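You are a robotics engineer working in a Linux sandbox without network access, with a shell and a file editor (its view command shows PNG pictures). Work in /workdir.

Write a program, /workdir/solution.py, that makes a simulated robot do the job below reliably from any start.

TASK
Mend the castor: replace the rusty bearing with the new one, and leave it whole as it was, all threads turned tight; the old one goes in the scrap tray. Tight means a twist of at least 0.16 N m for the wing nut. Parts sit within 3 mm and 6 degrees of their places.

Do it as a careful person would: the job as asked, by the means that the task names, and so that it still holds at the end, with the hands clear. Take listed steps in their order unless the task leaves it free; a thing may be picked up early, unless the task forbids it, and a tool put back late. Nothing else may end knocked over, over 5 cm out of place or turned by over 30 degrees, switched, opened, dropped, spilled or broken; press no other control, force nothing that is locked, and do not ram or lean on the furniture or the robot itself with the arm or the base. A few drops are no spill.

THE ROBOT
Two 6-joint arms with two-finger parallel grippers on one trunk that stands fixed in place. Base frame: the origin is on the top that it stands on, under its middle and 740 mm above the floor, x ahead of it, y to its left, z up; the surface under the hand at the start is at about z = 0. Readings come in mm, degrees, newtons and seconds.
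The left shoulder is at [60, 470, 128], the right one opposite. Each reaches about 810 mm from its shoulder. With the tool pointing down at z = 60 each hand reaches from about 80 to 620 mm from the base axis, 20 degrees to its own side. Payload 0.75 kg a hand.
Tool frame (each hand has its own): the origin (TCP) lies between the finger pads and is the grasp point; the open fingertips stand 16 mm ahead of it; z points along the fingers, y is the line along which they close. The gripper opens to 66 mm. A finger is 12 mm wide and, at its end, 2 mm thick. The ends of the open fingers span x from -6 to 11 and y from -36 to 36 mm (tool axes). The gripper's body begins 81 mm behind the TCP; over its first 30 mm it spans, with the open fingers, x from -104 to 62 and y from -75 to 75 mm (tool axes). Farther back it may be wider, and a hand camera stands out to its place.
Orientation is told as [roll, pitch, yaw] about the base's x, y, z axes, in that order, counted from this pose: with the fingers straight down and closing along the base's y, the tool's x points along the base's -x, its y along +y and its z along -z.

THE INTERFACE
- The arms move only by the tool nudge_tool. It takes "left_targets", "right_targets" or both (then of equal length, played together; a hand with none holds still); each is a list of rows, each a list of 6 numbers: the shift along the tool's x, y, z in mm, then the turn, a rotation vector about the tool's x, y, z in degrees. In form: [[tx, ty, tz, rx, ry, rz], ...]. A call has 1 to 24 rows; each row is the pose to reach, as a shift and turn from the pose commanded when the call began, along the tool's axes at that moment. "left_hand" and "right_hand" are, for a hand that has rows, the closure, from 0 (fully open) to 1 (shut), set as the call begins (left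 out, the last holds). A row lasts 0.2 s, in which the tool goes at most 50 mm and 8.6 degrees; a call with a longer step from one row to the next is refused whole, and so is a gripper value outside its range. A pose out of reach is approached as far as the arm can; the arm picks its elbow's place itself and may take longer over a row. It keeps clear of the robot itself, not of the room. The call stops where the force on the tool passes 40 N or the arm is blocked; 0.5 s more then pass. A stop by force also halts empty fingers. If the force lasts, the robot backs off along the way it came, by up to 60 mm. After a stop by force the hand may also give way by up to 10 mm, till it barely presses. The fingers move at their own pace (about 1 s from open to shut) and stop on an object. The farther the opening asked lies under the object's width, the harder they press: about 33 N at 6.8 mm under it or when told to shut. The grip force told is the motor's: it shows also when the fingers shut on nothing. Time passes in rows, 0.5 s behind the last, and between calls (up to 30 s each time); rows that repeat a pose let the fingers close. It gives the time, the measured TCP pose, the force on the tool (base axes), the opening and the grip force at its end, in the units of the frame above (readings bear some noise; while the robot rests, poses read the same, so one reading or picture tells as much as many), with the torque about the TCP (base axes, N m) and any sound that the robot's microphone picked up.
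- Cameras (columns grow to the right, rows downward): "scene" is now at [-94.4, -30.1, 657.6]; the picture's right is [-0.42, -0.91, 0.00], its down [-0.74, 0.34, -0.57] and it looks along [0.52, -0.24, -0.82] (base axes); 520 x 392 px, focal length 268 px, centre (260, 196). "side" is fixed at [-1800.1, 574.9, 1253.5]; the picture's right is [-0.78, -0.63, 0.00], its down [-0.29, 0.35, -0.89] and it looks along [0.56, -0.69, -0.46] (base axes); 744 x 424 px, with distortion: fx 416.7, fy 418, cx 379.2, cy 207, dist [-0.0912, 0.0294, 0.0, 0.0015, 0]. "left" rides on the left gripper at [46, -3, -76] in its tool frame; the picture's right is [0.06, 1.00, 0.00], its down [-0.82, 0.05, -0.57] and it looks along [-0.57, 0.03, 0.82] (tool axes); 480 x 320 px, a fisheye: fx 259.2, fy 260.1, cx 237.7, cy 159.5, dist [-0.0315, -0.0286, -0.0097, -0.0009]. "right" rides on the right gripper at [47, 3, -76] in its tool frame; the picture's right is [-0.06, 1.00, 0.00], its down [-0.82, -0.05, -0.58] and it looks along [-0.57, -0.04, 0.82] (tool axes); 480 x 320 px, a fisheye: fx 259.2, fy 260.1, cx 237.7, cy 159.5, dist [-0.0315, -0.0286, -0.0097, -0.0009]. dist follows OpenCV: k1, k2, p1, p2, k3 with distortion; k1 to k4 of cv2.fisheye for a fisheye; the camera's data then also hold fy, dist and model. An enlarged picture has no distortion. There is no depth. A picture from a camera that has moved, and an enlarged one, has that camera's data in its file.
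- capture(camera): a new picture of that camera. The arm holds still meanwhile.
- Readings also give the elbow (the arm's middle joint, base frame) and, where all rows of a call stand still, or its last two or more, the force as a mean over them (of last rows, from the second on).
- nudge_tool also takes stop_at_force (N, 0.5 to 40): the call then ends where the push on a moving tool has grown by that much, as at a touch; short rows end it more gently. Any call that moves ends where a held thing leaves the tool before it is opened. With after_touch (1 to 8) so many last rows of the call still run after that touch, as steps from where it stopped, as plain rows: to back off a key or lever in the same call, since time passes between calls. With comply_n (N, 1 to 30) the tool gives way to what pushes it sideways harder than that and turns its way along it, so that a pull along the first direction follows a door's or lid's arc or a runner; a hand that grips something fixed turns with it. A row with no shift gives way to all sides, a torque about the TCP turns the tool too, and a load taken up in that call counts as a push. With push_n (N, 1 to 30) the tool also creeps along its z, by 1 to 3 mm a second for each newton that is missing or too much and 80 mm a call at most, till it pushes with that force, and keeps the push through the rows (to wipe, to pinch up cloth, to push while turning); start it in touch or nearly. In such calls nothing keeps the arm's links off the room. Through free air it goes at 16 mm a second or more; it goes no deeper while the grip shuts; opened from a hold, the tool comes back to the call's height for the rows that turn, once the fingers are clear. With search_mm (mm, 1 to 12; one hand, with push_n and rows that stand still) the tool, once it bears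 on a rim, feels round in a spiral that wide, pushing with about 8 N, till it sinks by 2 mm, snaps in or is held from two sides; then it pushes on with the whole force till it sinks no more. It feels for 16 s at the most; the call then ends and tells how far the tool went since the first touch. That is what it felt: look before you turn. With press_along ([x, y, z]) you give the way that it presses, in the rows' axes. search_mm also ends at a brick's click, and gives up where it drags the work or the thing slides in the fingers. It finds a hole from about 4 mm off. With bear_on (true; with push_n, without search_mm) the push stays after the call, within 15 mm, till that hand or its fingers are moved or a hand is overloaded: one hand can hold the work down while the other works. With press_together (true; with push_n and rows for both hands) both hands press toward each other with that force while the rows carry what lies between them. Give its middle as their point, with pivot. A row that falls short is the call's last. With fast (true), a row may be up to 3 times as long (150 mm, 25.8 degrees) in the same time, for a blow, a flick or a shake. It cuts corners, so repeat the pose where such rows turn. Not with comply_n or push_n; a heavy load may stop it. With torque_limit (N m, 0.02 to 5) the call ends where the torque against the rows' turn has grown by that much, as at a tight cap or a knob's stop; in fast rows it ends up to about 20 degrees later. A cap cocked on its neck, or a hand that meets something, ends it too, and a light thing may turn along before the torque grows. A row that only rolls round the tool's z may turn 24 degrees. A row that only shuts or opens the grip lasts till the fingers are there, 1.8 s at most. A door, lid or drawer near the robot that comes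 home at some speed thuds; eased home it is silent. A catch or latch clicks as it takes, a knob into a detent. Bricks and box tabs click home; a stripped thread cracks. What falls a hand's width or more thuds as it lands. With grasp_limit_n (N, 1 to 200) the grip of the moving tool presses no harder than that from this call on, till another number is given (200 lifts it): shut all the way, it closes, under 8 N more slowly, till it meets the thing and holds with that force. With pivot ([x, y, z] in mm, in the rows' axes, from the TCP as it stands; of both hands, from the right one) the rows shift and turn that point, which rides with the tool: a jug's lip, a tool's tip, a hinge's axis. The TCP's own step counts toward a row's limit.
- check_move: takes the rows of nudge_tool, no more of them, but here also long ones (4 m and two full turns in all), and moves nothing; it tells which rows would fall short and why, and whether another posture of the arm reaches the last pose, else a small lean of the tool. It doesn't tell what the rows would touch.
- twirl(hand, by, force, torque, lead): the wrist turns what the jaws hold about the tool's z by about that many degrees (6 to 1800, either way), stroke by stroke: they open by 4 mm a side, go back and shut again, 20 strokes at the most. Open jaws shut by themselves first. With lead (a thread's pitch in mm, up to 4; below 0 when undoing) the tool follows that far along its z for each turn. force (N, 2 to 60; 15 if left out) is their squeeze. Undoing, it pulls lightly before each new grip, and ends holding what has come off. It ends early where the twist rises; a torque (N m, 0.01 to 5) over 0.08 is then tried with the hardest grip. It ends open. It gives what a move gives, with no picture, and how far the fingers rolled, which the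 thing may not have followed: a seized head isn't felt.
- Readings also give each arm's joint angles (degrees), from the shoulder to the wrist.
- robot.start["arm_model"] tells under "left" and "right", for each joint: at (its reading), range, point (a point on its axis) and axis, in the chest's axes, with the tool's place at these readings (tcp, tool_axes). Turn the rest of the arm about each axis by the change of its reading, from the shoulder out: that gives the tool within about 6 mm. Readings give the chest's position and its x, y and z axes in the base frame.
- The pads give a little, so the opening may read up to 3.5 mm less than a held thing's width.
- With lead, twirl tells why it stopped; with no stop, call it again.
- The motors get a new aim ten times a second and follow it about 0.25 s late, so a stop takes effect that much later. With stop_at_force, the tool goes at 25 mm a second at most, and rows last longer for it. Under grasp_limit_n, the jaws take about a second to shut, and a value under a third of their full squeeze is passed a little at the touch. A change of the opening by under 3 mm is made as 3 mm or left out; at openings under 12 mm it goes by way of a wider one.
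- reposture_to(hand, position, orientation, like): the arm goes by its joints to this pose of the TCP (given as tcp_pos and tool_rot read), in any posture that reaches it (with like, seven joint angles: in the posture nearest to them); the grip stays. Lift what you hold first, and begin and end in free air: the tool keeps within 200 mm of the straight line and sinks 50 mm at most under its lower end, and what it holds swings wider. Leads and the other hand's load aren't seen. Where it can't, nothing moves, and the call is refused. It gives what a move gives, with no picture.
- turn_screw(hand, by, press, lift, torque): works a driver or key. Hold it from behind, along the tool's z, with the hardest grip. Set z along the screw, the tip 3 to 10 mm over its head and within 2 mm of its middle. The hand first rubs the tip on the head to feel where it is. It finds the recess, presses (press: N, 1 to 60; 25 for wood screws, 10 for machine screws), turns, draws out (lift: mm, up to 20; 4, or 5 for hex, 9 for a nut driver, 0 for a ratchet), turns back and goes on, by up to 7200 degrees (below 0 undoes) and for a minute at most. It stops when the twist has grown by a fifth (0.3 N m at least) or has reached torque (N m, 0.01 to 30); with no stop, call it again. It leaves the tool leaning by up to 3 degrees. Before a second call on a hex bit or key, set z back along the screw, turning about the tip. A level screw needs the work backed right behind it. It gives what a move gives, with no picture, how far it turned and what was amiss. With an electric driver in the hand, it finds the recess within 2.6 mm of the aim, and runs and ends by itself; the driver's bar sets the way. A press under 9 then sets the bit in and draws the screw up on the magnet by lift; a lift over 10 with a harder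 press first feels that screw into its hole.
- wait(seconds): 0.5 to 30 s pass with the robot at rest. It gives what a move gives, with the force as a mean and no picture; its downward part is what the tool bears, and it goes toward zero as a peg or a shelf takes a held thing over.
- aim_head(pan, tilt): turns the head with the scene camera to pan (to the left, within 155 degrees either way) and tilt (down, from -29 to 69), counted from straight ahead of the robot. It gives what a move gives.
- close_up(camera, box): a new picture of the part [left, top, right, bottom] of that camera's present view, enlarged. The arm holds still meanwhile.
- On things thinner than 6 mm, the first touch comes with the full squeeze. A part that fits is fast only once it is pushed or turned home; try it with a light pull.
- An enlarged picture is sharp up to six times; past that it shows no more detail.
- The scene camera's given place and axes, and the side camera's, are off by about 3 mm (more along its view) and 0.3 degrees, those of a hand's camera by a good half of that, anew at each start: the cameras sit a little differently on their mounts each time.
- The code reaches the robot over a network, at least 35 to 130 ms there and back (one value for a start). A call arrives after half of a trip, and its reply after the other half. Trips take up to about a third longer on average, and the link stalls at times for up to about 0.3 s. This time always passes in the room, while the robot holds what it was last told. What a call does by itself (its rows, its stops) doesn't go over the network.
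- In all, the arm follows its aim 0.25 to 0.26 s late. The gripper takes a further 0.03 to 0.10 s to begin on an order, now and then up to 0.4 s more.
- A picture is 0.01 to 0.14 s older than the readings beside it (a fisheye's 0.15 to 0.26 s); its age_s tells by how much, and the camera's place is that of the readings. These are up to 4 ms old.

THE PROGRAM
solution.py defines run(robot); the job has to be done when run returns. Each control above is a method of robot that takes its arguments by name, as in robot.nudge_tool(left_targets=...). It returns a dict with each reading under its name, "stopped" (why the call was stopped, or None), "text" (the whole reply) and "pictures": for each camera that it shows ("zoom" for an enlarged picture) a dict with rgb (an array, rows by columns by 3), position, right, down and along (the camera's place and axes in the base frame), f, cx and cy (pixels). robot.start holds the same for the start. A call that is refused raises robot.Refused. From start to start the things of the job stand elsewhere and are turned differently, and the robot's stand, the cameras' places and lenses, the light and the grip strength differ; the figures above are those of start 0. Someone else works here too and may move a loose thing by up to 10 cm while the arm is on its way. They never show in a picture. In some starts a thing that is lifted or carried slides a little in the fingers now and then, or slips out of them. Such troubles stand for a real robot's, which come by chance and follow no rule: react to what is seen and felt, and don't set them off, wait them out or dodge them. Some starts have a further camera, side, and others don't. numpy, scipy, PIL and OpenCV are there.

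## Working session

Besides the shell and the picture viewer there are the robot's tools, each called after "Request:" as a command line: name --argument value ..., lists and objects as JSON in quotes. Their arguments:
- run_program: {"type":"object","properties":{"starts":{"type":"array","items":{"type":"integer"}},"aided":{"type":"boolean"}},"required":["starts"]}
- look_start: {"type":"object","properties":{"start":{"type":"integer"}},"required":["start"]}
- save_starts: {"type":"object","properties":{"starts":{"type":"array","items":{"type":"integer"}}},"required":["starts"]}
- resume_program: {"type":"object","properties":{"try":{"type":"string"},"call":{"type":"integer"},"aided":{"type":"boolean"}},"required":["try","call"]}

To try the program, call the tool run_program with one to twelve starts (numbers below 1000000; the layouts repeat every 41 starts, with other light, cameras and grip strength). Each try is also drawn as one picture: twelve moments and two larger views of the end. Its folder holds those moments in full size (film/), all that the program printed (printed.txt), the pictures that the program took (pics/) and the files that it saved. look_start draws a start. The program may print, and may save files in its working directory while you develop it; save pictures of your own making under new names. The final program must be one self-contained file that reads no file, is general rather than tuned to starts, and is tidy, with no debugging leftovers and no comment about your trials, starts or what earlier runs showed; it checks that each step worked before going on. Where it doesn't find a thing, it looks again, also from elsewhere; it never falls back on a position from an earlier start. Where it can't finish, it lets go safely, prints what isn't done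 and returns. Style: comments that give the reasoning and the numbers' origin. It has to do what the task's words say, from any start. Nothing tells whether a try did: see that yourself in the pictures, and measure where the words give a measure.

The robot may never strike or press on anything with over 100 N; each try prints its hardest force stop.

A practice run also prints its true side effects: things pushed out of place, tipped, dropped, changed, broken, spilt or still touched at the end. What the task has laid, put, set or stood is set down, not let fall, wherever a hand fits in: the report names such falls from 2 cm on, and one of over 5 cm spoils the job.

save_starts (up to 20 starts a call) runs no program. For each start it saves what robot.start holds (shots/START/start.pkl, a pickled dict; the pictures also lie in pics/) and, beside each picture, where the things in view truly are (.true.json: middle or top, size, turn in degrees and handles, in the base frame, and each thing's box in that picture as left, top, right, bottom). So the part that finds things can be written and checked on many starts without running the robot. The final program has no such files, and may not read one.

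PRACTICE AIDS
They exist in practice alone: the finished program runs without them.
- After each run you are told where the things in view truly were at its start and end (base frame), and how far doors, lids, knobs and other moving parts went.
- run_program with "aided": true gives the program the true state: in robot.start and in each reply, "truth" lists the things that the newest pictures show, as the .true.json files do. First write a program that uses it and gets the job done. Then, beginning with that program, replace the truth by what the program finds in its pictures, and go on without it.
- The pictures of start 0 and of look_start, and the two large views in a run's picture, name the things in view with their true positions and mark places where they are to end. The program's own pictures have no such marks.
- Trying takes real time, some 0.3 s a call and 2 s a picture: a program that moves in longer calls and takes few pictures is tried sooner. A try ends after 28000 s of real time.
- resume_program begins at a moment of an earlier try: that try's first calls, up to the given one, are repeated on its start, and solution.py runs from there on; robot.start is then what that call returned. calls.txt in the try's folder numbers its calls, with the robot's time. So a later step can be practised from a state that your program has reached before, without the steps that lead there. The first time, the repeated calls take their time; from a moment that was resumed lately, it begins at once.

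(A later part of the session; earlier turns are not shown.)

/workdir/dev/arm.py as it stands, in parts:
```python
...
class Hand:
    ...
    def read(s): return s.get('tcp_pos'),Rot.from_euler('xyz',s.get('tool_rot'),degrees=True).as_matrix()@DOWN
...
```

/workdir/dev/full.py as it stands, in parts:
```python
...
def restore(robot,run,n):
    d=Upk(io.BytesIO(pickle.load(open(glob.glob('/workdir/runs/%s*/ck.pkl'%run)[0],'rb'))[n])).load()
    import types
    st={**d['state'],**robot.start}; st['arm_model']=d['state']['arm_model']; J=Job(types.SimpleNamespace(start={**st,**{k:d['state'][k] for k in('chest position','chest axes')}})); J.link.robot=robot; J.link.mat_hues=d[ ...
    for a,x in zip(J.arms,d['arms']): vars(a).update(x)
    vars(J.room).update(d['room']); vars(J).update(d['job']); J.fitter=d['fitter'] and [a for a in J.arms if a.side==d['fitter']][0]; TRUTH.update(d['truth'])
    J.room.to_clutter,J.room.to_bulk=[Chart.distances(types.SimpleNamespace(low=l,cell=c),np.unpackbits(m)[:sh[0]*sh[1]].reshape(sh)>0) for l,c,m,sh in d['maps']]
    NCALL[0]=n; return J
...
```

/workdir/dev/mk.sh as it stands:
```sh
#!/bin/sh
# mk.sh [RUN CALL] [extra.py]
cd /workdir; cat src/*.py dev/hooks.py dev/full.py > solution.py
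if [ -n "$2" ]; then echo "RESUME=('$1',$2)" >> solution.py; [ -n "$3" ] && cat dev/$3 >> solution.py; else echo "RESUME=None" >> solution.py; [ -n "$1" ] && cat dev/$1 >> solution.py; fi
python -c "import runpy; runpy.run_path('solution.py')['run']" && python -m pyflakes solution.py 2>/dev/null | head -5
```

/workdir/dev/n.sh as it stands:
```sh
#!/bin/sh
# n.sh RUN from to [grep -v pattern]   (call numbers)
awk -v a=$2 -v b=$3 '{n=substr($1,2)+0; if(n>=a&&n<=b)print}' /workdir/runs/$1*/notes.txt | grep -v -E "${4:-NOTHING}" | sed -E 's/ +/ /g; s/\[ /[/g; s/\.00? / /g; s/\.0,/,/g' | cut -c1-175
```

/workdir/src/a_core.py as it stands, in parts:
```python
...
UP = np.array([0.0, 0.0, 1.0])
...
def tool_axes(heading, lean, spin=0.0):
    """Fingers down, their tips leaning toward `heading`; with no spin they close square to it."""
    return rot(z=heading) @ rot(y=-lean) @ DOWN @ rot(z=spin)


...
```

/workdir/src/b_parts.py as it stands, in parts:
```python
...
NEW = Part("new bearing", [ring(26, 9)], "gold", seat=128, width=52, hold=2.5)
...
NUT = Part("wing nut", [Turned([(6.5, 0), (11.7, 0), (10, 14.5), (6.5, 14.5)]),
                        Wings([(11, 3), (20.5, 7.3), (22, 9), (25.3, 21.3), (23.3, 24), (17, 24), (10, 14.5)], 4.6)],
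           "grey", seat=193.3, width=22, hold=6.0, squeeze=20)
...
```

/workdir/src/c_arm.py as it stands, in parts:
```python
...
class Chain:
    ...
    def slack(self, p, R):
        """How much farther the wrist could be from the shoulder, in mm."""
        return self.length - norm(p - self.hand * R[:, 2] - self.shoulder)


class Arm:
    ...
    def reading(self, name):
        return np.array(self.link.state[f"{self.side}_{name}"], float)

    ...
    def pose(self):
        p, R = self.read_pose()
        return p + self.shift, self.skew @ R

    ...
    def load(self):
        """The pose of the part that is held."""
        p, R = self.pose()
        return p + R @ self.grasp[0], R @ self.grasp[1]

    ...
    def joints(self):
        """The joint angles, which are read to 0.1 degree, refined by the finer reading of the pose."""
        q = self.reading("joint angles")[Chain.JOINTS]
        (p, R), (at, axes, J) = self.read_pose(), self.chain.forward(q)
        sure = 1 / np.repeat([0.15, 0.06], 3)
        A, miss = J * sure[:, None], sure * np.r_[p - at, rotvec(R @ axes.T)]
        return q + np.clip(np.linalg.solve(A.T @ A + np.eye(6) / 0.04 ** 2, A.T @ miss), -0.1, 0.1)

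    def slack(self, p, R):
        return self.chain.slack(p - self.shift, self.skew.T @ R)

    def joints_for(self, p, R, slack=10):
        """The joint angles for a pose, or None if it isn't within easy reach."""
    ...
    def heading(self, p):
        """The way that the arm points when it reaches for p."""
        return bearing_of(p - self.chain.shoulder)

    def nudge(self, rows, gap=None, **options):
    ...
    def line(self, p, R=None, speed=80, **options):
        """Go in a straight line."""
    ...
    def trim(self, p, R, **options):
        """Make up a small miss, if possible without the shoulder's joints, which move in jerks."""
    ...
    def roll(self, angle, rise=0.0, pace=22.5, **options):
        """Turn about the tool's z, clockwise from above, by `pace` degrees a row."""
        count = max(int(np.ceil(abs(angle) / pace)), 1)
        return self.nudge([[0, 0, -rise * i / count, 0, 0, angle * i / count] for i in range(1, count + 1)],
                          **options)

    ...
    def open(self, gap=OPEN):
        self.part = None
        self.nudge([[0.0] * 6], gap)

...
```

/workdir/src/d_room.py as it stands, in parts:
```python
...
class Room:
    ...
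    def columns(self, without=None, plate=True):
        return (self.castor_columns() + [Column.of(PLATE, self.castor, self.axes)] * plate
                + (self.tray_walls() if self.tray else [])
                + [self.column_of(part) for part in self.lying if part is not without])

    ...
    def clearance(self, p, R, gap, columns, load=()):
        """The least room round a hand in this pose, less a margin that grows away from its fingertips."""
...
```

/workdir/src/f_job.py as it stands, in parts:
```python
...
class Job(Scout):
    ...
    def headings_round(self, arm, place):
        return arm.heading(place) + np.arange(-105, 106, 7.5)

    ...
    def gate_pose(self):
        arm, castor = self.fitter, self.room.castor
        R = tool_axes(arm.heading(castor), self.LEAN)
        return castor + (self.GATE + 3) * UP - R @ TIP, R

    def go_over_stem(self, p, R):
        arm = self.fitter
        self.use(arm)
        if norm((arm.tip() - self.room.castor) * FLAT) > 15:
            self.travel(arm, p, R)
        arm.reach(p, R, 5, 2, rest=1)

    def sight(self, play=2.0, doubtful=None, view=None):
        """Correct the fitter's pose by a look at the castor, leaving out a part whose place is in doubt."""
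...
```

```bash
cd /workdir; grep -E "STEP|MISHAP" runs/049_start11/notes.txt | cut -c1-130 | sed -n '1,24p'; n=$(grep -E "MISHAP the fingers are 28" runs/049_start11/notes.txt | head -1 | sed -E 's/^\[([0-9]+)\].*/\1/'); dev/n.sh 049_start11 $((n-14)) $((n+16)) 'identify|shift|colour' | cut -c1-165 | head -60
```

```text
[12] == STEP wing nut stem -> aside t 15 cpu 2
[30] !! MISHAP the fingers are 28 mm apart on the wing nut take<grip_nut<stroke<unscrew
[33] == STEP wing nut stem -> aside t 53 cpu 5
[43] !! MISHAP the fingers are 28 mm apart on the wing nut take<grip_nut<stroke<unscrew
[46] == STEP wing nut stem -> aside t 74 cpu 6
[196] !! MISHAP the wing nut is still on its thread unscrew<advance<persist<mend
[198] == STEP wing nut stem -> aside t 305 cpu 15
[214] !! MISHAP the fingers are 16 mm apart on the wing nut take<grip_nut<stroke<unscrew
[217] == STEP wing nut stem -> aside t 334 cpu 19
[229] == STEP wing nut held -> aside t 349 cpu 20
[239] == STEP thick washer stem -> aside t 365 cpu 20
[252] == STEP thick washer held -> aside t 383 cpu 22
[263] == STEP red bumper stem -> aside t 401 cpu 22
[277] == STEP red bumper held -> aside t 421 cpu 23
[286] == STEP steel sleeve stem -> aside t 435 cpu 23
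[310] !! MISHAP the dust cover clings to the steel sleeve shed<draw_off<advance<persist
[320] !! MISHAP the dust cover clings to the steel sleeve shed<draw_off<withdraw<persist
[325] == STEP steel sleeve held -> aside t 488 cpu 26
[334] == STEP dust cover stem -> aside t 502 cpu 27
[347] == STEP dust cover held -> aside t 522 cpu 27
[356] == STEP top race stem -> aside t 536 cpu 28
[373] == STEP top race held -> aside t 562 cpu 29
[382] == STEP rusty bearing stem -> in the scrap tray t 576 cpu 29
[403] == STEP rusty bearing held -> in the scrap tray t 615 cpu 30
[16] fit 6 sight<gauge Turned q 0.83 moved [-5.2 -0.3 -0.6 0.3 0.3 -0. ] p [341.3 17.5 -0.6] tilt 0.4
[16] fit 6 gauge<approach_nut wing nut q 0.41 moved [-0.1 -0. -0.2 -0. -0. -5.3] p [347.3 17. 193.1] tilt 0 yaw -5 TRUE [350, 20, 206.0] 194 -90 0
[16] fit 6 gauge<approach_nut wing nut q 0.41 moved [-0.1 -0. -0.2 -0. -0. -5.3] p [347.3 17. 193.1] tilt 0 yaw -5 TRUE [350, 20, 206.0] 194 -90 0
[16] fit 6 gauge<approach_nut wing nut q 0.44 moved [-0.2 -0. -0.2 -0. -0. 6.6] p [347.3 17. 193.1] tilt 0 yaw 37 TRUE [350, 20, 206.0] 194 -90 0
[16] fit 6 gauge<approach_nut wing nut q 0.44 moved [-0.1 -0. -0.2 0. -0. -2.5] p [347.3 17. 193.1] tilt 0 yaw 57 TRUE [350, 20, 206.0] 194 -90 0
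[16] fit 6 gauge<approach_nut wing nut q 0.76 moved [-0.1 -0. -0.2 0. -0. 2.7] p [347.3 17. 193.1] tilt 0 yaw 93 TRUE [350, 20, 206.0] 194 -90 0
[16] fit 6 gauge<approach_nut wing nut q 0.50 moved [-0.1 0. -0.2 -0. -0. -8. ] p [347.3 17.1 193.1] tilt 0 yaw 112 TRUE [350, 20, 206.0] 194 -90 0
[16] fit 6 gauge<approach_nut wing nut q 0.38 moved [-0.2 -0. -0.3 0. 0. -3.1] p [347.2 17. 193. ] tilt 0 yaw 147 TRUE [350, 20, 206.0] 194 -90 0
[16] fit 6 gauge<approach_nut wing nut q 0.41 moved [-0.1 -0. -0.2 -0. -0. -5.3] p [347.3 17. 193.1] tilt 0 yaw -5 TRUE [350, 20, 206.0] 194 -90 0
[16] fit 6 gauge<approach_nut wing nut q 0.44 moved [-0.2 -0. -0.2 -0. -0. 6.6] p [347.3 17. 193.1] tilt 0 yaw 37 TRUE [350, 20, 206.0] 194 -90 0
[16] fit 6 gauge<approach_nut wing nut q 0.44 moved [-0.1 -0. -0.2 0. -0. -2.5] p [347.3 17. 193.1] tilt 0 yaw 57 TRUE [350, 20, 206.0] 194 -90 0
[16] fit 6 gauge<approach_nut wing nut q 0.76 moved [-0.1 -0. -0.2 0. -0. 2.7] p [347.3 17. 193.1] tilt 0 yaw 93 TRUE [350, 20, 206.0] 194 -90 0
[16] fit 6 gauge<approach_nut wing nut q 0.50 moved [-0.1 0. -0.2 -0. -0. -8. ] p [347.3 17.1 193.1] tilt 0 yaw 112 TRUE [350, 20, 206.0] 194 -90 0
[16] fit 6 gauge<approach_nut wing nut q 0.38 moved [-0.2 -0. -0.3 0. 0. -3.1] p [347.2 17. 193. ] tilt 0 yaw 147 TRUE [350, 20, 206.0] 194 -90 0
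[16] fit 6 gauge<approach_nut wing nut q 0.40 moved [-0.3 0.4 -2.7 -0. -0. -5.9] p [347.1 17.5 194.6] tilt 0 yaw -6 TRUE [350, 20, 206.0] 194 -90 0
[16] fit 6 gauge<approach_nut wing nut q 0.43 moved [-0.3 0.4 -2.9 -0. -0. 5.8] p [347.1 17.4 194.4] tilt 0 yaw 36 TRUE [350, 20, 206.0] 194 -90 0
[16] fit 6 gauge<approach_nut wing nut q 0.47 moved [-0.3 0.5 -2.7 -0. -0. 8.9] p [347.1 17.5 194.6] tilt 0 yaw 69 TRUE [350, 20, 206.0] 194 -90 0
[16] fit 6 gauge<approach_nut wing nut q 0.77 moved [-0.3 0.4 -2.8 -0. -0. 2.7] p [347.1 17.5 194.5] tilt 0 yaw 93 TRUE [350, 20, 206.0] 194 -90 0
[16] fit 6 gauge<approach_nut wing nut q 0.49 moved [-0.3 0.5 -2.6 -0. -0. -9. ] p [347.1 17.6 194.7] tilt 0 yaw 111 TRUE [350, 20, 206.0] 194 -90 0
[16] fit 6 gauge<approach_nut wing nut q 0.36 moved [-0.1 0.3 -2.2 0. 0. -11.7] p [347.3 17.3 195.1] tilt 0 yaw 138 TRUE [350, 20, 206.0] 194 -90 0
[16] fit 6 gauge<approach_nut wing nut q 0.14 moved [-0.1 -0. -0.6 0. 0. -1.5] p [347.3 17.1 200.7] tilt 0 yaw -1 TRUE [350, 20, 206.0] 194 -90 0
[16] fit 6 gauge<approach_nut wing nut q 0.17 moved [-0. 0. -0.6 -0. -0. -1.5] p [347.4 17.1 200.7] tilt 0 yaw 29 TRUE [350, 20, 206.0] 194 -90 0
[16] fit 6 gauge<approach_nut wing nut q 0.18 moved [-0. 0. -0.6 -0. -0. 9.6] p [347.4 17.1 200.7] tilt 0 yaw 70 TRUE [350, 20, 206.0] 194 -90 0
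[16] fit 6 gauge<approach_nut wing nut q 0.30 moved [0. 0. -0.4 0. -0. -3.2] p [347.4 17.1 200.9] tilt 0 yaw 87 TRUE [350, 20, 206.0] 194 -90 0
[16] fit 6 gauge<approach_nut wing nut q 0.18 moved [-0. 0. -0.6 -0. 0. -9. ] p [347.4 17.1 200.7] tilt 0 yaw 111 TRUE [350, 20, 206.0] 194 -90 0
[16] fit 6 gauge<approach_nut wing nut q 0.14 moved [-0.1 -0.1 -0.6 0. 0. 9.8] p [347.3 17. 200.7] tilt 0 yaw 160 TRUE [350, 20, 206.0] 194 -90 0
[16] fit 6 gauge<approach_nut wing nut q 0.06 moved [-0. 0. -0.1 0. 0. 5.9] p [347.4 17.1 205.2] tilt 0 yaw 6 TRUE [350, 20, 206.0] 194 -90 0
[16] fit 6 gauge<approach_nut wing nut q 0.07 moved [-0. 0.1 -0.3 -0. -0. 2.6] p [347.4 17.1 205. ] tilt 0 yaw 33 TRUE [350, 20, 206.0] 194 -90 0
[16] fit 6 gauge<approach_nut wing nut q 0.17 moved [0.3 0. 1.3 0. 0. 3.5] p [347.7 17.1 206.6] tilt 0 yaw 64 TRUE [350, 20, 206.0] 194 -90 0
[16] fit 6 gauge<approach_nut wing nut q 0.13 moved [0.3 -0. 1.2 0. 0. -10. ] p [347.7 17. 206.5] tilt 0 yaw 80 TRUE [350, 20, 206.0] 194 -90 0
[16] fit 6 gauge<approach_nut wing nut q 0.09 moved [-0. 0.1 -0.5 -0. 0. -8.8] p [347.4 17.2 204.8] tilt 0 yaw 111 TRUE [350, 20, 206.0] 194 -90 0
[16] fit 6 gauge<approach_nut wing nut q 0.07 moved [0.1 0. 0.3 0. 0. 7.5] p [347.5 17.1 205.6] tilt 0 yaw 158 TRUE [350, 20, 206.0] 194 -90 0
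[17] l line<reach 7 tip [345.7 18.3 193.4] F [1. -0. 4.] Tz 0.04 gap 66 j7 -0 
[18] l trim<reach 4 tip [344.5 21. 194.7] F [-9. 15. -7.] Tz 0.06 gap 66 j7 -0 
[19] l trim<reach 4 tip [344.5 20.9 198.8] F [-10. 15. -7.] Tz 0.01 gap 66 j7 -0 
[20] fit 7 sight<gauge Turned q 0.85 moved [0.7 1.1 0.1 0.2 -0.3 -0. ] p [349.1 18.6 0.2] tilt 0.4
[20] fit 7 gauge<approach_nut wing nut q 0.60 moved [-0.1 -0. 0.8 -0. -0. 0.7] p [347. 17.4 194. ] tilt 0 yaw -87 TRUE [350, 20, 206.0] 194 -90 0
[21] l roll<grip_nut 2 tip [347.2 18.8 198.5] F [0. 1. 0.] Tz 0.09 gap 66 j7 -30 
[22] l trim<reach 4 tip [346.4 20.4 200.1] F [2. -4. 3.] Tz 0.06 gap 66 j7 -30 
[23] l take<grip_nut 1 tip [347.6 21.5 199.2] F [-8. 13. -4.] Tz 0.16 gap 22.30 j7 -30 
[24] l roll<turn_nut 6 tip [342.5 13.5 200.4] F [2. -3. 2.] Tz -0.10 gap 21.60 j7 86 
[25] l open<stroke 1 tip [341.8 12.9 201.8] F [5. -8. 5.] Tz -0.12 gap 65.70 j7 87 
[26] l roll<stroke 8 tip [349.1 17.2 202.1] F [4. -7. 5.] Tz 0.08 gap 65.70 j7 -87 
[27] fit 8 sight<gauge Turned q 0.79 moved [0.8 0.7 -0. 0.3 -0.6 -0. ] p [350. 18.6 -0. ] tilt 0.7
[27] fit 8 gauge<stroke wing nut q 0.51 moved [0.1 -0.2 -0.5 -0. 0. -15.6] p [347.1 17.2 193.5] tilt 0 yaw 14 TRUE [350, 20, 206.0] 194 -4 0
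[27] fit 8 gauge<stroke wing nut q 0.72 moved [0.2 -0.3 -0.5 -0. -0. -7.9] p [347.2 17.2 193.5] tilt 0 yaw -4 TRUE [350, 20, 206.0] 194 -4 0
[27] fit 8 gauge<stroke wing nut q 0.73 moved [0.2 -0.3 -0.5 -0. 0. 17.1] p [347.2 17.2 193.5] tilt 0 yaw -4 TRUE [350, 20, 206.0] 194 -4 0
[28] l roll<grip_nut 7 tip [340.7 16.2 199.9] F [-5. 6. -4.] Tz -0.09 gap 65.70 j7 52 
[29] l trim<reach 4 tip [342.7 17.2 199.2] F [4. -8. 5.] Tz -0.12 gap 65.70 j7 53 
[30] l take<grip_nut 1 tip [343.7 18.3 194.7] F [-5. 8. -8.] Tz -0.06 gap 27.80 j7 54 
[30] !! MISHAP the fingers are 28 mm apart on the wing nut take<grip_nut<stroke<unscrew
[31] l open<withdraw 1 tip [343.3 19.3 195.1] F [-6. 9. -6.] Tz 0.01 gap 65.70 j7 54 
[32] l roll<withdraw 3 tip [345.5 22.1 195.4] F [-5. 9. -5.] Tz 0.04 gap 65.70 j7 -0 
[33] l line<withdraw 6 tip [347.8 12.8 245.9] F [11. -16. 8.] Tz 0.11 gap 65.70 j7 -1 
[33] == STEP wing nut stem -> aside t 53 cpu 5
[34] fit 9 sight<gauge Turned q 0.76 moved [-0.8 -2.7 2.1 0.2 0.3 0. ] p [345.6 14.8 2.1] tilt 0.4
[34] fit 9 gauge<approach_nut wing nut q 0.66 moved [0.3 0.3 -1.3 -0. -0. 2.2] p [347.4 17.5 192.5] tilt 0 yaw -2 TRUE [350, 20, 206.0] 194 -4 0
[35] l line<reach 7 tip [347.7 21.4 201.1] F [0. 0. 2.] Tz 0.11 gap 65.70 j7 -0 
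[36] l trim<reach 4 tip [344.9 19.2 195.1] F [3. -4. 4.] Tz 0.04 gap 65.70 j7 -0 
[37] l trim<reach 4 tip [344.5 20.9 200.4] F [-9. 14. -7.] Tz 0.07 gap 65.70 j7 -0 
```

```bash
cd /workdir; cat > dev/x_hunt.py <<'E'
def main(J):
    arm,room=J.fitter,J.room
    J.go_over_stem(*J.gate_pose()); J.sight(3.0)
    def show(t): print('%-8s'%t,'t %.1f'%J.link.state['clock'],arm.pose()[0],arm.joints().round(2).tolist(),arm.reading('contact_force').round(0))
    for lean in (8.5,15):
        R=tool_axes(arm.heading(room.castor),lean); p=room.castor+(204+6)*UP-R@NUT.pinch
        print('lean',lean,p,arm.slack(p,R))
        arm.line(p,R); show('line')
        for i in range(3): arm.nudge([[0.]*6]); show('zero')
        J.link('wait',seconds=2); show('wait')
        arm.trim(p,R); show('trim')
        for i in range(3): arm.nudge([[0.]*6]); show('zero')
        arm.roll(80); show('roll')
        for i in range(2): arm.nudge([[0.]*6]); show('zero')
        arm.roll(-80); show('roll')
        arm.nudge([[0.]*6]*12); show('zero12')
        arm.nudge([[0.]*6]*12); show('zero12')
        J.link('wait',seconds=5); show('wait')
        J.link('wait',seconds=5); show('wait')
        arm.nudge([[0.]*6]); show('zero')
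        arm.line(*J.gate_pose())
E
dev/mk.sh 049_start11 12 x_hunt.py
```

```text
(no output)
```

Request:
resume_program --try "049_start11" --call 12 --aided true

```text
start 11: the program ran to its end; ended at 88 s after 41 calls; force stops 0; side effects: none; picture: runs/050_start11/film.png
truly, at the start (base frame, mm): new bearing middle [191.0, -237.0, 5.0], turned 100.0 degrees; top race middle [350.0, 20.0, 141.0], turned -90.0 degrees; dust cover middle [350.0, 20.0, 151.0], turned -90.0 degrees; steel sleeve middle [350.0, 20.0, 172.0], turned -90.0 degrees; red bumper middle [350.0, 20.0, 168.0], turned -90.0 degrees; thick washer middle [350.0, 20.0, 190.0], turned -90.0 degrees; wing nut middle [350.0, 20.0, 206.0], turned -90.0 degrees; rusty bearing middle [350.0, 20.0, 133.0], turned -90.0 degrees; castor scrap top [315.0, -187.0, 4.0], turned -175.0 degrees; letter o tile middle [320.0, 465.0, 29.0], turned -90.0 degrees; rupee tile middle [235.0, 465.0, 29.0], turned -90.0 degrees; figure nine tile middle [320.0, 535.0, 29.0], turned -90.0 degrees; letter y tile middle [235.0, 535.0, 29.0], turned -90.0 degrees; figure one tile middle [405.0, 535.0, 29.0], turned -90.0 degrees; letter i tile middle [320.0, 605.0, 29.0], turned -90.0 degrees; tile stand middle [320.0, 535.0, 8.0], turned -90.0 degrees
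truly, at the end (base frame, mm): new bearing middle [191.0, -237.0, 5.0], turned 100.0 degrees; top race middle [350.0, 20.0, 141.0], turned -90.0 degrees; dust cover middle [350.0, 20.0, 151.0], turned -90.0 degrees; steel sleeve middle [350.0, 20.0, 172.0], turned -90.0 degrees; red bumper middle [350.0, 20.0, 168.0], turned -90.0 degrees; thick washer middle [350.0, 20.0, 190.0], turned -90.0 degrees; wing nut middle [350.0, 20.0, 206.0], turned -90.0 degrees; rusty bearing middle [350.0, 20.0, 133.0], turned -90.0 degrees; castor scrap top [315.0, -187.0, 4.0], turned -175.0 degrees; scrap tray middle [315.0, -187.0, 14.0], turned -175.0 degrees; leaflet middle [538.0, -233.0, 133.0], turned -95.0 degrees
] [ 1. -2.  2.]
zero     t 31.9 [346.1  16.8 222.9] [56.52, 34.16, 40.7, 2.6, 97.13, -80.69] [ 1. -3.  3.]
zero     t 32.6 [346.1  16.7 222.8] [56.52, 34.17, 40.7, 2.6, 97.12, -80.69] [ 1. -2.  3.]
roll     t 34.1 [345.2  17.3 220.3] [56.52, 34.15, 41.18, 2.79, 97.11, -1.52] [-0.  1. -2.]
zero12   t 37.1 [345.1  17.2 220.3] [56.55, 34.15, 41.18, 2.77, 97.1, -1.38] [ 1. -2.  1.]
zero12   t 40.1 [344.9  17.1 220.3] [56.57, 34.15, 41.18, 2.77, 97.11, -1.31] [ 2. -0.  0.]
wait     t 45.7 [344.7  16.9 220.4] [56.59, 34.15, 41.18, 2.78, 97.1, -1.3] [ 0. -1.  0.]
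wait     t 51.2 [344.5  16.8 220.3] [56.61, 34.12, 41.21, 2.78, 97.09, -1.29] [1. 0. 0.]
zero     t 52.0 [344.5  16.8 220.3] [56.63, 34.12, 41.21, 2.72, 97.09, -1.29] [-0.  1.  0.]
lean 15 [345.3  20.3 224.5] 44.97735127364297
line     t 55.2 [344.8  20.4 223.7] [56.59, 25.52, 56.01, 2.2, 83.51, -0.6] [  9. -16.   6.]
zero     t 56.0 [344.9  20.6 223.5] [56.57, 25.5, 56.09, 2.19, 83.49, -0.6] [  9. -15.   6.]
zero     t 56.8 [344.9  20.7 223.5] [56.57, 25.49, 56.09, 2.19, 83.49, -0.6] [  8. -16.   5.]
zero     t 57.6 [344.9  20.8 223.6] [56.57, 25.47, 56.12, 2.19, 83.44, -0.61] [  9. -16.   4.]
wait     t 60.1 [345.1  21.  223.9] [56.52, 25.39, 56.2, 2.2, 83.4, -0.62] [  8. -13.   4.]
trim     t 61.4 [345.4  20.1 224.3] [56.54, 25.31, 56.31, 2.21, 83.01, -0.59] [  9. -14.   5.]
zero     t 62.2 [345.4  19.9 224.3] [56.52, 25.28, 56.38, 2.31, 82.89, -0.6] [ 10. -15.   5.]
zero     t 63.0 [345.4  20.  224.4] [56.52, 25.26, 56.41, 2.3, 82.84, -0.6] [  8. -15.   5.]
zero     t 63.8 [345.4  20.1 224.4] [56.51, 25.23, 56.44, 2.3, 82.84, -0.6] [  8. -14.   4.]
roll     t 65.3 [344.7  21.7 226. ] [56.5, 25.2, 56.1, 2.21, 83.59, -80.5] [ 0. -1. -2.]
zero     t 66.0 [344.9  21.5 226.3] [56.5, 25.18, 56.1, 2.2, 83.5, -80.8] [ 2. -5. -1.]
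zero     t 66.8 [345.   21.5 226.4] [56.49, 25.18, 56.09, 2.2, 83.5, -80.8] [ 2. -4. -0.]
roll     t 68.4 [344.4  21.3 226.8] [56.49, 25.15, 56.06, 2.41, 83.58, -1.49] [-4.  6. -5.]
zero12   t 71.4 [344.7  21.5 227.4] [56.47, 25.1, 56.04, 2.39, 83.54, -1.3] [-0.  0. -1.]
zero12   t 74.4 [344.9  21.5 227.9] [56.43, 25.07, 56.01, 2.41, 83.52, -1.31] [ 0. -1. -2.]
wait     t 79.9 [344.9  21.4 228.5] [56.43, 25.06, 55.92, 2.43, 83.53, -1.29] [ 0. -1. -1.]
wait     t 85.5 [345.3  21.5 229.2] [56.4, 25.0, 55.91, 2.43, 83.5, -1.3] [-0. -2. -0.]
zero     t 86.3 [345.3  21.5 229.3] [56.4, 24.99, 55.9, 2.43, 83.5, -1.3] [ 0. -1. -1.]
left [('wing nut', 'aside')] calls 53 pics 1 real 55 cpu 1
```

```bash
cd /workdir; head -14 runs/050_start11/printed.txt; python - <<'E'
import pickle,glob
L=pickle.load(open('runs/049_start11/log.pkl','rb'))
print(L[7]['st'].keys())
E
```

```text
lean 8.5 [346.2  18.9 224.8] 21.95618146394486
line     t 21.2 [348.   21.1 218.9] [56.3, 33.62, 42.33, 2.11, 96.62, -0.6] [0. 1. 2.]
zero     t 22.0 [347.9  21.1 218.3] [56.3, 33.63, 42.43, 2.11, 96.61, -0.6] [ 4. -3.  4.]
zero     t 22.8 [347.8  21.1 218.1] [56.31, 33.64, 42.44, 2.11, 96.61, -0.6] [ 3. -3.  3.]
zero     t 23.6 [347.7  21.  218. ] [56.32, 33.65, 42.47, 2.11, 96.59, -0.59] [ 3. -2.  4.]
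wait     t 26.2 [347.4  21.  217.3] [56.37, 33.69, 42.51, 2.09, 96.61, -0.51] [ 2. -2.  3.]
trim     t 27.4 [346.3  17.3 222.6] [56.5, 34.1, 40.83, 2.59, 97.13, -0.81] [ 5. -8.  5.]
zero     t 28.1 [345.7  16.6 222.5] [56.51, 34.13, 40.82, 2.8, 97.11, -0.79] [ 2. -2.  2.]
zero     t 28.9 [345.7  16.6 222.4] [56.51, 34.13, 40.82, 2.8, 97.11, -0.79] [ 2. -3.  3.]
zero     t 29.7 [345.6  16.6 222.4] [56.52, 34.13, 40.82, 2.8, 97.11, -0.79] [ 2. -2.  2.]
roll     t 31.1 [346.1  16.9 223. ] [56.51, 34.16, 40.67, 2.62, 97.19, -80.42] [ 1. -2.  2.]
zero     t 31.9 [346.1  16.8 222.9] [56.52, 34.16, 40.7, 2.6, 97.13, -80.69] [ 1. -3.  3.]
zero     t 32.6 [346.1  16.7 222.8] [56.52, 34.17, 40.7, 2.6, 97.12, -80.69] [ 1. -2.  3.]
roll     t 34.1 [345.2  17.3 220.3] [56.52, 34.15, 41.18, 2.79, 97.11, -1.52] [-0.  1. -2.]
dict_keys(['stopped', 'clock', 'left_tcp_pos', 'left_tool_rot', 'left_contact_force', 'left_ft_torque', 'left_finger_gap', 'left_gripper_force', 'left_joint angles', 'left_elbow', 'right_tcp_pos', 'right_tool_rot', 'right_contact_force', 'right_ft_torque', 'right_finger_gap', 'right_gripper_force', 'right_joint angles', 'right_elbow', 'chest position', 'chest axes', 'head pan, tilt', 'left_mean force', 'right_mean force', "left joints allow a turn about the tool's z of", "right joints allow a turn about the tool's z of", 'taken', '3.76 times; it has an f, cx and cy of its own', '5.82 times; it has an f, cx and cy of its own', '10.08 times; it has an f, cx and cy of its own', '1.43 times; it has an f, cx and cy of its own'])
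```

```bash
cd /workdir; dev/n.sh 049_start11 296 334 'identify|shift|colour|trim|check_load|Turned' | cut -c1-165 | head -60; dev/n.sh 049_start11 170 229 'identify|shift|colour|trim|check_load|Turned|q 0\.[0-5]' | cut -c1-150 | grep -v "open<\|roll<stroke\|roll<grip" | head -50
```

```text
[296] l line<reach 4 tip [349.3 18.7 174.4] F [10. -14. 3.] Tz -0.07 gap 66 j7 -1 
[300] l take<grip_on_stem 1 tip [345.9 19.2 168.8] F [2. -4. 0.] Tz 0.11 gap 19.50 j7 -1 
[301] l line<draw_off 4 tip [345.2 19.9 184.2] F [-4. 8. -7.] Tz -0.10 gap 19.50 j7 -1 
[302] fit 49 shed<draw_off dust cover q 0.46 moved [0.8 -1.7 1.5 0. 0. 0. ] p [348.2 15.4 146.5] tilt 0 TRUE [349, 21, 167.0] 160 -83 0
[302] fit 49 shed<draw_off dust cover q 0.90 moved [-0.2 0.9 0.6 -0.2 -0.1 0. ] p [347.1 16.6 160.3] tilt 0.2 TRUE [349, 21, 167.0] 160 -83 0
[303] l shed<draw_off 11 tip [345.8 19.6 185.4] F [-1. 2. -2.] Tz 0.05 gap 19.50 j7 -0 
[304] fit 50 shed<draw_off dust cover q 0.40 moved [0.5 -0.7 0. -0. -0. -0. ] p [347.9 16.3 145. ] tilt 0.1 TRUE [350, 19, 166.0] 159 -83 1
[304] fit 50 shed<draw_off dust cover q 0.87 moved [-0.3 1.4 0.7 -0.2 -0. 0. ] p [347.1 15.6 159.7] tilt 0.2 TRUE [350, 19, 166.0] 159 -83 1
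[305] l shed<draw_off 11 tip [345.9 19. 190.3] F [-6. 10. -8.] Tz -0.07 gap 19.50 j7 -1 
[306] fit 51 shed<draw_off dust cover q 0.38 moved [0.4 -0.7 0.2 -0. 0. -0. ] p [347.8 16.3 145.2] tilt 0 TRUE [349, 20, 171.0] 163 -83 2
[306] fit 51 shed<draw_off dust cover q 0.95 moved [-0.5 1.5 1.4 0. 0.2 0. ] p [346.9 16.6 164.7] tilt 0.2 TRUE [349, 20, 171.0] 163 -83 2
[307] l shed<draw_off 11 tip [346.1 19. 189.2] F [3. -4. 3.] Tz 0.10 gap 19.50 j7 -1 
[308] fit 52 shed<draw_off dust cover q 0.36 moved [0.5 -0.8 0.2 -0. 0. 0. ] p [347.9 16.3 145.2] tilt 0 TRUE [350, 19, 168.0] 161 -83 1
[308] fit 52 shed<draw_off dust cover q 0.88 moved [-0.4 -0. 0.5 -0.2 0.2 0. ] p [347.2 15.7 162. ] tilt 0.2 TRUE [350, 19, 168.0] 161 -83 1
[309] l shed<draw_off 11 tip [346.1 18.8 188.8] F [-6. 10. -7.] Tz -0.09 gap 19.50 j7 -1 
[310] fit 53 shed<draw_off dust cover q 0.39 moved [0.1 -0.8 0.3 -0. -0. 0. ] p [347.5 16.3 145.3] tilt 0 TRUE [349, 20, 168.0] 160 -83 2
[310] fit 53 shed<draw_off dust cover q 0.92 moved [-0.4 1. 1.1 0. 0.2 0. ] p [346.7 16.6 161.7] tilt 0.2 TRUE [349, 20, 168.0] 160 -83 2
[310] !! MISHAP the dust cover clings to the steel sleeve shed<draw_off<advance<persist
[311] l line<draw_off 4 tip [345.5 19.4 203.4] F [-6. 11. -9.] Tz -0.11 gap 19.50 j7 -1 
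[312] fit 54 shed<draw_off dust cover q 0.35 moved [1.1 -0.6 0.2 0. -0.1 -0. ] p [348.5 16.5 145.2] tilt 0.1 TRUE [350, 21, 182.0] 175 -83 1
[312] fit 54 shed<draw_off dust cover q 0.95 moved [-0.3 0.1 0.8 -0.1 0.1 0. ] p [347.1 16.7 176.4] tilt 0.1 TRUE [350, 21, 182.0] 175 -83 1
[313] l shed<draw_off 11 tip [345.6 19.7 203.2] F [-5. 8. -3.] Tz 0.14 gap 19.50 j7 -1 
[314] fit 55 shed<draw_off dust cover q 0.33 moved [0.9 -0.8 0.6 0. -0. -0. ] p [348.3 16.3 145.6] tilt 0 TRUE [349, 20, 181.0] 174 -83 1
[314] fit 55 shed<draw_off dust cover q 0.97 moved [-0.3 -0.2 0.6 -0.2 0.2 0. ] p [346.6 16. 174.9] tilt 0.3 TRUE [349, 20, 181.0] 174 -83 1
[315] l shed<draw_off 11 tip [346.1 18.5 205. ] F [-7. 10. -8.] Tz -0.02 gap 19.50 j7 -1 
[316] fit 56 shed<draw_off dust cover q 0.35 moved [0.8 -0.7 -0.1 -0. -0.1 -0. ] p [348.2 16.4 144.9] tilt 0.1 TRUE [350, 20, 183.0] 175 -83 3
[316] fit 56 shed<draw_off dust cover q 0.94 moved [-0.4 1. 1.2 0. 0.2 0. ] p [347. 16.6 176.4] tilt 0.2 TRUE [350, 20, 183.0] 175 -83 3
[317] l shed<draw_off 11 tip [345.9 19.1 203. ] F [-0. -2. -0.] Tz 0.08 gap 19.50 j7 -0 
[318] fit 57 shed<draw_off dust cover q 0.35 moved [0.8 -0.8 0.1 -0. -0. -0. ] p [348.2 16.2 145.1] tilt 0 TRUE [349, 20, 179.0] 172 -83 2
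[318] fit 57 shed<draw_off dust cover q 0.94 moved [-0.5 1. 1.1 -0.2 0.2 0. ] p [346.8 15.7 172.9] tilt 0.3 TRUE [349, 20, 179.0] 172 -83 2
[319] l shed<draw_off 11 tip [346.2 18.4 205.8] F [-6. 11. -7.] Tz -0.13 gap 19.50 j7 -1 
[320] fit 58 shed<draw_off dust cover q 0.33 moved [0.7 -0.5 -0.1 -0. -0. -0. ] p [348.1 16.5 144.9] tilt 0 TRUE [349, 20, 182.0] 174 -83 2
[320] fit 58 shed<draw_off dust cover q 0.94 moved [-0.5 1.1 1.3 0. 0.3 0. ] p [346.7 16.6 175.6] tilt 0.3 TRUE [349, 20, 182.0] 174 -83 2
[320] !! MISHAP the dust cover clings to the steel sleeve shed<draw_off<withdraw<persist
[321] l line<draw_off 4 tip [345.6 18.6 219.9] F [-7. 14. -8.] Tz -0.09 gap 19.50 j7 -1 
[322] fit 59 shed<draw_off dust cover q 0.33 moved [0.8 -0.7 0. -0. -0.1 -0. ] p [348.3 16.4 145. ] tilt 0.1 TRUE [349, 20, 195.0] 186 -83 5
[322] fit 59 shed<draw_off dust cover q 0.79 moved [-0.4 0.1 -0.7 -0.1 -0.1 -0. ] p [346.8 16.4 188.1] tilt 0.2 TRUE [349, 20, 195.0] 186 -83 5
[323] l shed<draw_off 11 tip [345.2 18.3 219.9] F [-6. 10. -8.] Tz 0.14 gap 19.50 j7 -0 
[324] fit 60 shed<draw_off dust cover q 0.93 moved [-1.1 -0.8 0.3 -0.3 -0. -0. ] p [346.4 16.2 145.3] tilt 0.3 TRUE [349, 20, 151.0] 145 -82 0
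[324] fit 60 shed<draw_off dust cover q 0.10 moved [1.5 0.2 0.2 0. -0. -0. ] p [348.1 16.3 188.8] tilt 0 TRUE [349, 20, 151.0] 145 -82 0
[325] l line<reach 5 tip [343.4 20.4 256.1] F [-10. 14. -10.] Tz 0.01 gap 19.50 j7 -0 
[325] == STEP steel sleeve held -> aside t 488 cpu 26
[326] l swing<travel 13 tip [433.6 209.8 158. ] F [8. -7. 1.] Tz 0.04 gap 19.50 j7 -2 
[327] l swing<travel 9 tip [437.8 213.1 88.8] F [1. -1. 4.] Tz 0.09 gap 19.50 j7 -4 
[329] l line<reach 6 tip [439.5 211.8 29.7] F [1. 0. 3.] Tz 0.04 gap 19.50 j7 -4 
[330] l press<set_down 8 tip [441.3 211.1 20.6] F [0. 0. 9.] Tz 0.02 gap 19.50 j7 -4 3
[331] l open<set_down 1 tip [439.7 211.6 17.5] F [-2. 0. 3.] Tz 0.08 gap 33.40 j7 -5 
[332] l line<set_down 8 tip [437.5 212.3 72.5] F [-1. -0. -6.] Tz -0.03 gap 33.40 j7 -4 
[333] l open<set_down 1 tip [438.7 212. 74.1] F [6. -2. -3.] Tz -0.06 gap 66 j7 -4 
[334] fit 62 spot_lying<set_down steel sleeve q 0.70 moved [-0.5 -0.2 0.4 1.4 1.9 -0. ] p [443.8 209. 0.4] tilt 2.4 TRUE [448, 212, 15.0] 0 -60 0
[334] == STEP dust cover stem -> aside t 502 cpu 27
[171] fit 27 gauge<stroke wing nut q 0.70 moved [-0.2 0.2 -0.7 0. -0. 8.1] p [345.9 16.7 203.5] tilt 0 yaw 38 TRUE [350, 20, 216.0] 204 37 0
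[176] l take<grip_nut 1 tip [350.9 18. 210.3] F [1. -2. 2.] Tz 0.03 gap 23.10 j7 -85 
[177] l roll<turn_nut 8 tip [343.4 14. 213.2] F [0. -2. 2.] Tz -0.10 gap 22.10 j7 87 
[180] fit 28 gauge<stroke wing nut q 0.66 moved [0.1 0.1 -0.9 0. 0. 9. ] p [346. 16.7 204.1] tilt 0 yaw -141 TRUE [350, 20, 216.0] 204 -141 0
[185] l take<grip_nut 1 tip [350. 18.8 214.1] F [4. -5. 5.] Tz 0.01 gap 22.50 j7 -84 
[186] l roll<turn_nut 8 tip [341.7 14. 214.9] F [-1. 3. 0.] Tz -0.12 gap 20.70 j7 86 
[189] fit 29 gauge<stroke wing nut q 0.78 moved [-0.2 0.1 -1.3 -0. -0. 21. ] p [345.8 16.8 204.3] tilt 0 yaw 50 TRUE [350, 20, 216.0] 204 49 0
[192] l take<grip_nut 1 tip [349.6 19.2 211.3] F [0. -1. 4.] Tz -0.10 gap 22.90 j7 -73 
[193] l roll<unscrew 4 tip [344.2 19.4 210.7] F [-1. 1. 3.] Tz -0.11 gap 22.10 j7 -1 
[194] l line<unscrew 3 tip [344.2 19.4 213. ] F [-14. 19. -7.] Tz -0.05 gap 22.10 j7 -1 
[195] l line<unscrew 2 tip [344.5 18.4 210.4] F [8. -13. 11.] Tz -0.05 gap 21.80 j7 -1 
[196] !! MISHAP the wing nut is still on its thread unscrew<advance<persist<mend
[197] l roll<withdraw 1 tip [345.3 17.5 209.4] F [2. -4. 2.] Tz -0.04 gap 65.80 j7 -1 
[198] l line<withdraw 5 tip [351.4 19.1 237.8] F [11. -17. 8.] Tz 0.07 gap 65.80 j7 -1 
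[198] == STEP wing nut stem -> aside t 305 cpu 15
[200] fit 30 gauge<approach_nut wing nut q 0.70 moved [0.3 -0. 1. 0. -0. 22.4] p [346. 16.8 205.4] tilt 0 yaw 133 TRUE [350, 20, 216.0] 204 130 0
[200] fit 30 gauge<approach_nut wing nut q 0.70 moved [0.3 -0. 1. 0. -0. -7.5] p [346. 16.8 205.4] tilt 0 yaw 133 TRUE [350, 20, 216.0] 204 130 0
[201] l line<reach 6 tip [346.1 18.9 213.1] F [-7. 12. -4.] Tz -0.10 gap 65.80 j7 -0 
[204] fit 31 gauge<approach_nut wing nut q 0.66 moved [-0.1 -0.1 0.1 -0. -0. -0.3] p [346. 16.7 205. ] tilt 0 yaw 133 TRUE [350, 20, 216.0] 204 130 0
[206] l take<grip_nut 1 tip [344. 19.1 211.9] F [7. -10. 12.] Tz -0.03 gap 22.20 j7 8 
[207] l roll<turn_nut 4 tip [342.3 14.1 213.9] F [-7. 12. -6.] Tz -0.08 gap 22.30 j7 86 
[210] fit 32 gauge<stroke wing nut q 0.72 moved [0.1 0.2 -1.7 -0. -0. 2.4] p [346.1 16.9 203.6] tilt 0 yaw -149 TRUE [350, 20, 216.0] 204 -149 0
[214] l take<grip_nut 1 tip [357.2 22.8 215.7] F [9. -12. 11.] Tz 0 gap 15.80 j7 -92 
[214] !! MISHAP the fingers are 16 mm apart on the wing nut take<grip_nut<stroke<unscrew
[216] l roll<withdraw 5 tip [346.6 21.8 214.1] F [-8. 12. -6.] Tz -0.12 gap 65.80 j7 -2 
[217] l line<withdraw 5 tip [346.5 16.6 240.3] F [9. -14. 6.] Tz -0.03 gap 65.80 j7 -1 
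[217] == STEP wing nut stem -> aside t 334 cpu 19
[218] fit 33 gauge<approach_nut wing nut q 0.74 moved [0. -0. 1.1 0. -0. 5.6] p [346.1 16.9 205.9] tilt 0 yaw -143 TRUE [350, 20, 216.0] 204 -145 0
[219] l line<reach 6 tip [346.4 22. 212.4] F [-6. 11. -4.] Tz -0.07 gap 65.80 j7 -0 
[221] fit 34 gauge<approach_nut wing nut q 0.75 moved [-0. -0.3 -0.1 0. -0. -0.1] p [346.1 16.6 205. ] tilt 0 yaw -143 TRUE [350, 20, 216.0] 204 -145 
[225] l take<grip_nut 1 tip [348.9 18.7 215.5] F [-4. 7. -0.] Tz -0.05 gap 22.20 j7 -86 
[226] l roll<unscrew 4 tip [345.4 19.1 214.3] F [7. -9. 8.] Tz -0.12 gap 22.10 j7 -2 
[227] l line<unscrew 3 tip [344. 21.4 222.8] F [-9. 15. -9.] Tz -0.08 gap 22.10 j7 -1 
[229] l line<draw_off 3 tip [348.5 16. 227. ] F [11. -17. 6.] Tz 0.02 gap 22.10 j7 -1 
[229] == STEP wing nut held -> aside t 349 cpu 20
```

```bash
cd /workdir; for f in runs/0[2-4]*/notes.txt; do c=$(grep -c "l shed<\|r shed<" $f); [ $c -gt 0 ] && echo $f $c; done; grep -H "shed<draw_off dust cover q 0\.[789]" runs/0[23]*/notes.txt runs/04[0-8]*/notes.txt | sed -E 's/ +/ /g; s/moved \[[^]]*\]//' | cut -c6-150 | head -30; grep -E "shed<draw_off .* q 0\.[789]" runs/049*/notes.txt | grep -v "dust cover" | sed -E 's/ +/ /g; s/moved \[[^]]*\]//' | cut -c6-150 | head -20; ls dev
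```

```text
runs/047_start0/notes.txt 4
runs/047_start10/notes.txt 2
runs/047_start31/notes.txt 1
runs/048_start0/notes.txt 2
runs/049_start11/notes.txt 10
runs/049_start30/notes.txt 2
runs/049_start31/notes.txt 4
032_start13/notes.txt:[211] fit 2 shed<draw_off dust cover q 0.79  p [346.3 72.1 145.2] tilt 0.2 TRUE [350.0, 70.0, 151.0] 145.00 -90.00 0
047_start0/notes.txt:[220] fit 36 shed<draw_off dust cover q 0.92  p [304. -33.5 145.8] tilt 0.2 TRUE [300.0, -30.0, 151.0] 145.00 -90.00 0
047_start0/notes.txt:[243] fit 41 shed<draw_off dust cover q 0.91  p [304.6 -33.6 158.3] tilt 0.2 TRUE [300.0, -30.0, 164.0] 158.00 -95.00 0
047_start0/notes.txt:[245] fit 42 shed<draw_off dust cover q 0.92  p [305. -33.8 160.3] tilt 0.4 TRUE [301.0, -30.0, 166.0] 159.00 -98.00 2
047_start0/notes.txt:[247] fit 43 shed<draw_off dust cover q 0.77  p [304.2 -34.2 169.4] tilt 0.2 TRUE [300.0, -30.0, 175.0] 166.00 -98.00 5
047_start0/notes.txt:[249] fit 44 shed<draw_off dust cover q 0.91  p [304. -33.3 145.1] tilt 0.2 TRUE [300.0, -29.0, 151.0] 145.00 -97.00 0
047_start10/notes.txt:[238] fit 37 shed<draw_off dust cover q 0.98  p [355.3 70.3 145.8] tilt 0.2 TRUE [350.0, 70.0, 151.0] 145.00 -90.00 0
047_start10/notes.txt:[260] fit 42 shed<draw_off dust cover q 0.88  p [355.2 70. 158.4] tilt 0.2 TRUE [350.0, 70.0, 164.0] 158.00 -79.00 0
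047_start10/notes.txt:[264] fit 44 shed<draw_off dust cover q 0.94  p [354.9 70.3 145.3] tilt 0.2 TRUE [350.0, 70.0, 151.0] 145.00 -80.00 0
047_start31/notes.txt:[188] fit 33 shed<draw_off dust cover q 0.96  p [346.8 70. 145.2] tilt 0.2 TRUE [350.0, 70.0, 151.0] 145.00 -90.00 0
047_start31/notes.txt:[210] fit 38 shed<draw_off dust cover q 0.87  p [346.6 68.9 157.3] tilt 0.2 TRUE [350.0, 70.0, 163.0] 156.00 -90.00 1
047_start31/notes.txt:[212] fit 39 shed<draw_off dust cover q 0.95  p [346.3 68.5 145.4] tilt 0.2 TRUE [350.0, 69.0, 151.0] 145.00 -62.00 0
049_start10/notes.txt:[328] fit 54 shed<draw_off top race q 0.90  p [355.3 70.7 136.8] tilt 0.1 TRUE [350.0, 71.0, 141.0] 137.00 -89.00 0
049_start10/notes.txt:[328] fit 54 shed<draw_off top race q 0.84  p [354.9 70.9 147.7] tilt 0.1 TRUE [350.0, 71.0, 141.0] 137.00 -89.00 0
049_start10/notes.txt:[353] fit 59 shed<draw_off rusty bearing q 0.87  p [354.6 70.7 128. ] tilt 0.0 TRUE [350.0, 70.0, 133.0] 128.00 -90.00 0
049_start10/notes.txt:[353] fit 59 shed<draw_off rusty bearing q 0.86  p [355.6 70.2 140. ] tilt 0.1 TRUE [350.0, 70.0, 133.0] 128.00 -90.00 0
049_start11/notes.txt:[346] fit 65 shed<draw_off top race q 0.87  p [348. 16.1 136.7] tilt 0.1 TRUE [350.0, 21.0, 141.0] 137.00 -90.00 0
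049_start11/notes.txt:[346] fit 65 shed<draw_off top race q 0.77  p [347.6 16.6 148.4] tilt 0.2 TRUE [350.0, 21.0, 141.0] 137.00 -90.00 0
049_start11/notes.txt:[370] fit 70 shed<draw_off rusty bearing q 0.78  p [347.6 16.2 128.5] tilt 0.1 TRUE [350.0, 20.0, 133.0] 128.00 -90.00 0
049_start11/notes.txt:[370] fit 70 shed<draw_off rusty bearing q 0.87  p [348.2 16. 144. ] tilt 0.1 TRUE [350.0, 20.0, 133.0] 128.00 -90.00 0
049_start11/notes.txt:[372] fit 71 shed<draw_off rusty bearing q 0.77  p [347.7 16.5 128.4] tilt 0.1 TRUE [350.0, 20.0, 133.0] 128.00 -90.00 0
049_start30/notes.txt:[242] fit 46 shed<draw_off top race q 0.91  p [349.5 72.8 137. ] tilt 0.3 TRUE [350.0, 71.0, 141.0] 137.00 -90.00 0
049_start30/notes.txt:[265] fit 51 shed<draw_off rusty bearing q 0.89  p [349.8 70.9 128.5] tilt 0.0 TRUE [350.0, 70.0, 133.0] 128.00 -90.00 0
049_start31/notes.txt:[250] fit 48 shed<draw_off top race q 0.87  p [346. 70.6 138.3] tilt 0.3 TRUE [350.0, 71.0, 141.0] 137.00 -90.00 0
049_start31/notes.txt:[250] fit 48 shed<draw_off top race q 0.93  p [346.7 70.2 146.9] tilt 0.2 TRUE [350.0, 71.0, 141.0] 137.00 -90.00 0
049_start31/notes.txt:[252] fit 49 shed<draw_off top race q 0.86  p [346.3 70.2 137.6] tilt 0.3 TRUE [350.0, 71.0, 141.0] 137.00 -90.00 0
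049_start31/notes.txt:[252] fit 49 shed<draw_off top race q 0.81  p [345.6 70.5 149.7] tilt 0.0 TRUE [350.0, 71.0, 141.0] 137.00 -90.00 0
049_start31/notes.txt:[277] fit 54 shed<draw_off rusty bearing q 0.89  p [346.5 70. 128.5] tilt 0.1 TRUE [350.0, 70.0, 133.0] 128.00 -90.00 0
arm.py
base.py
col.py
dv.py
e1.py
e10.py
e11.py
e12.py
e13.py
e14.py
e15.py
e2.py
e3.py
e4.py
e5.py
e6.py
e7.py
e8.py
e9.py
ed.py
ex.py
full.py
hooks.py
kin.py
mk.sh
mod.py
n.sh
refine.py
show.py
src_exp
v1.py
v2.py
v3.py
v4.py
v5.py
v6.py
variant.txt
vis.py
x1.py
x2.py
x3.py
x_hunt.py
x_seek.py
```

```bash
cd /workdir; grep -E "STEP" runs/049_start31/notes.txt | tail -12 | head -4; cat > dev/off.py <<'E'
import glob,types,pickle
exec(''.join(open(f).read() for f in sorted(glob.glob('/workdir/src/*.py')))+open('/workdir/dev/hooks.py').read())
def load(run,n): return restore(types.SimpleNamespace(start={}),run,n)
E
cat > /tmp/t.py <<'E'
exec(open('/workdir/dev/off.py').read())
J=load('049_start31',348); room=J.room
print(room.castor,room.lying[NEW][0])
place=room.lying[NEW][0]; part=NEW; cols=room.columns(without=NEW)
for arm in J.arms:
  print(arm.side,arm.heading(place))
  for h in J.headings_round(arm,place)[::2]:
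    row=[]
    for lean in (8,15,22,29,36):
        R=tool_axes(h,lean); p=place+2.5*UP-R@part.pinch
        sp=max(min(room.clearance(p+r*UP,R,g,cols) for r in (0,20,40,60)) for g in (66,59))
        q=arm.joints_for(p,R)
        row.append('%5.1f%s'%(sp,' ' if q is not None and arm.slack(p+60*UP,R)>15 else 'x'))
    print('  %5.0f'%h,*row)
print(room.to_bulk(np.array([[x,76,0] for x in range(400,620,20)],float)))
E
python /tmp/t.py
```

```text
[324] == STEP rusty bearing lying -> in the scrap tray t 519 cpu 26
[340] == STEP rusty bearing held -> in the scrap tray t 546 cpu 27
[348] == STEP new bearing lying -> on the castor t 558 cpu 28
[348] == STEP new bearing lying -> on the castor t 558 cpu 28Traceback (most recent call last):
  File "/tmp/t.py", line 2, in <module>
    J=load('049_start31',348); room=J.room
  File "<string>", line 3, in load
NameError: name 'restore' is not defined
```

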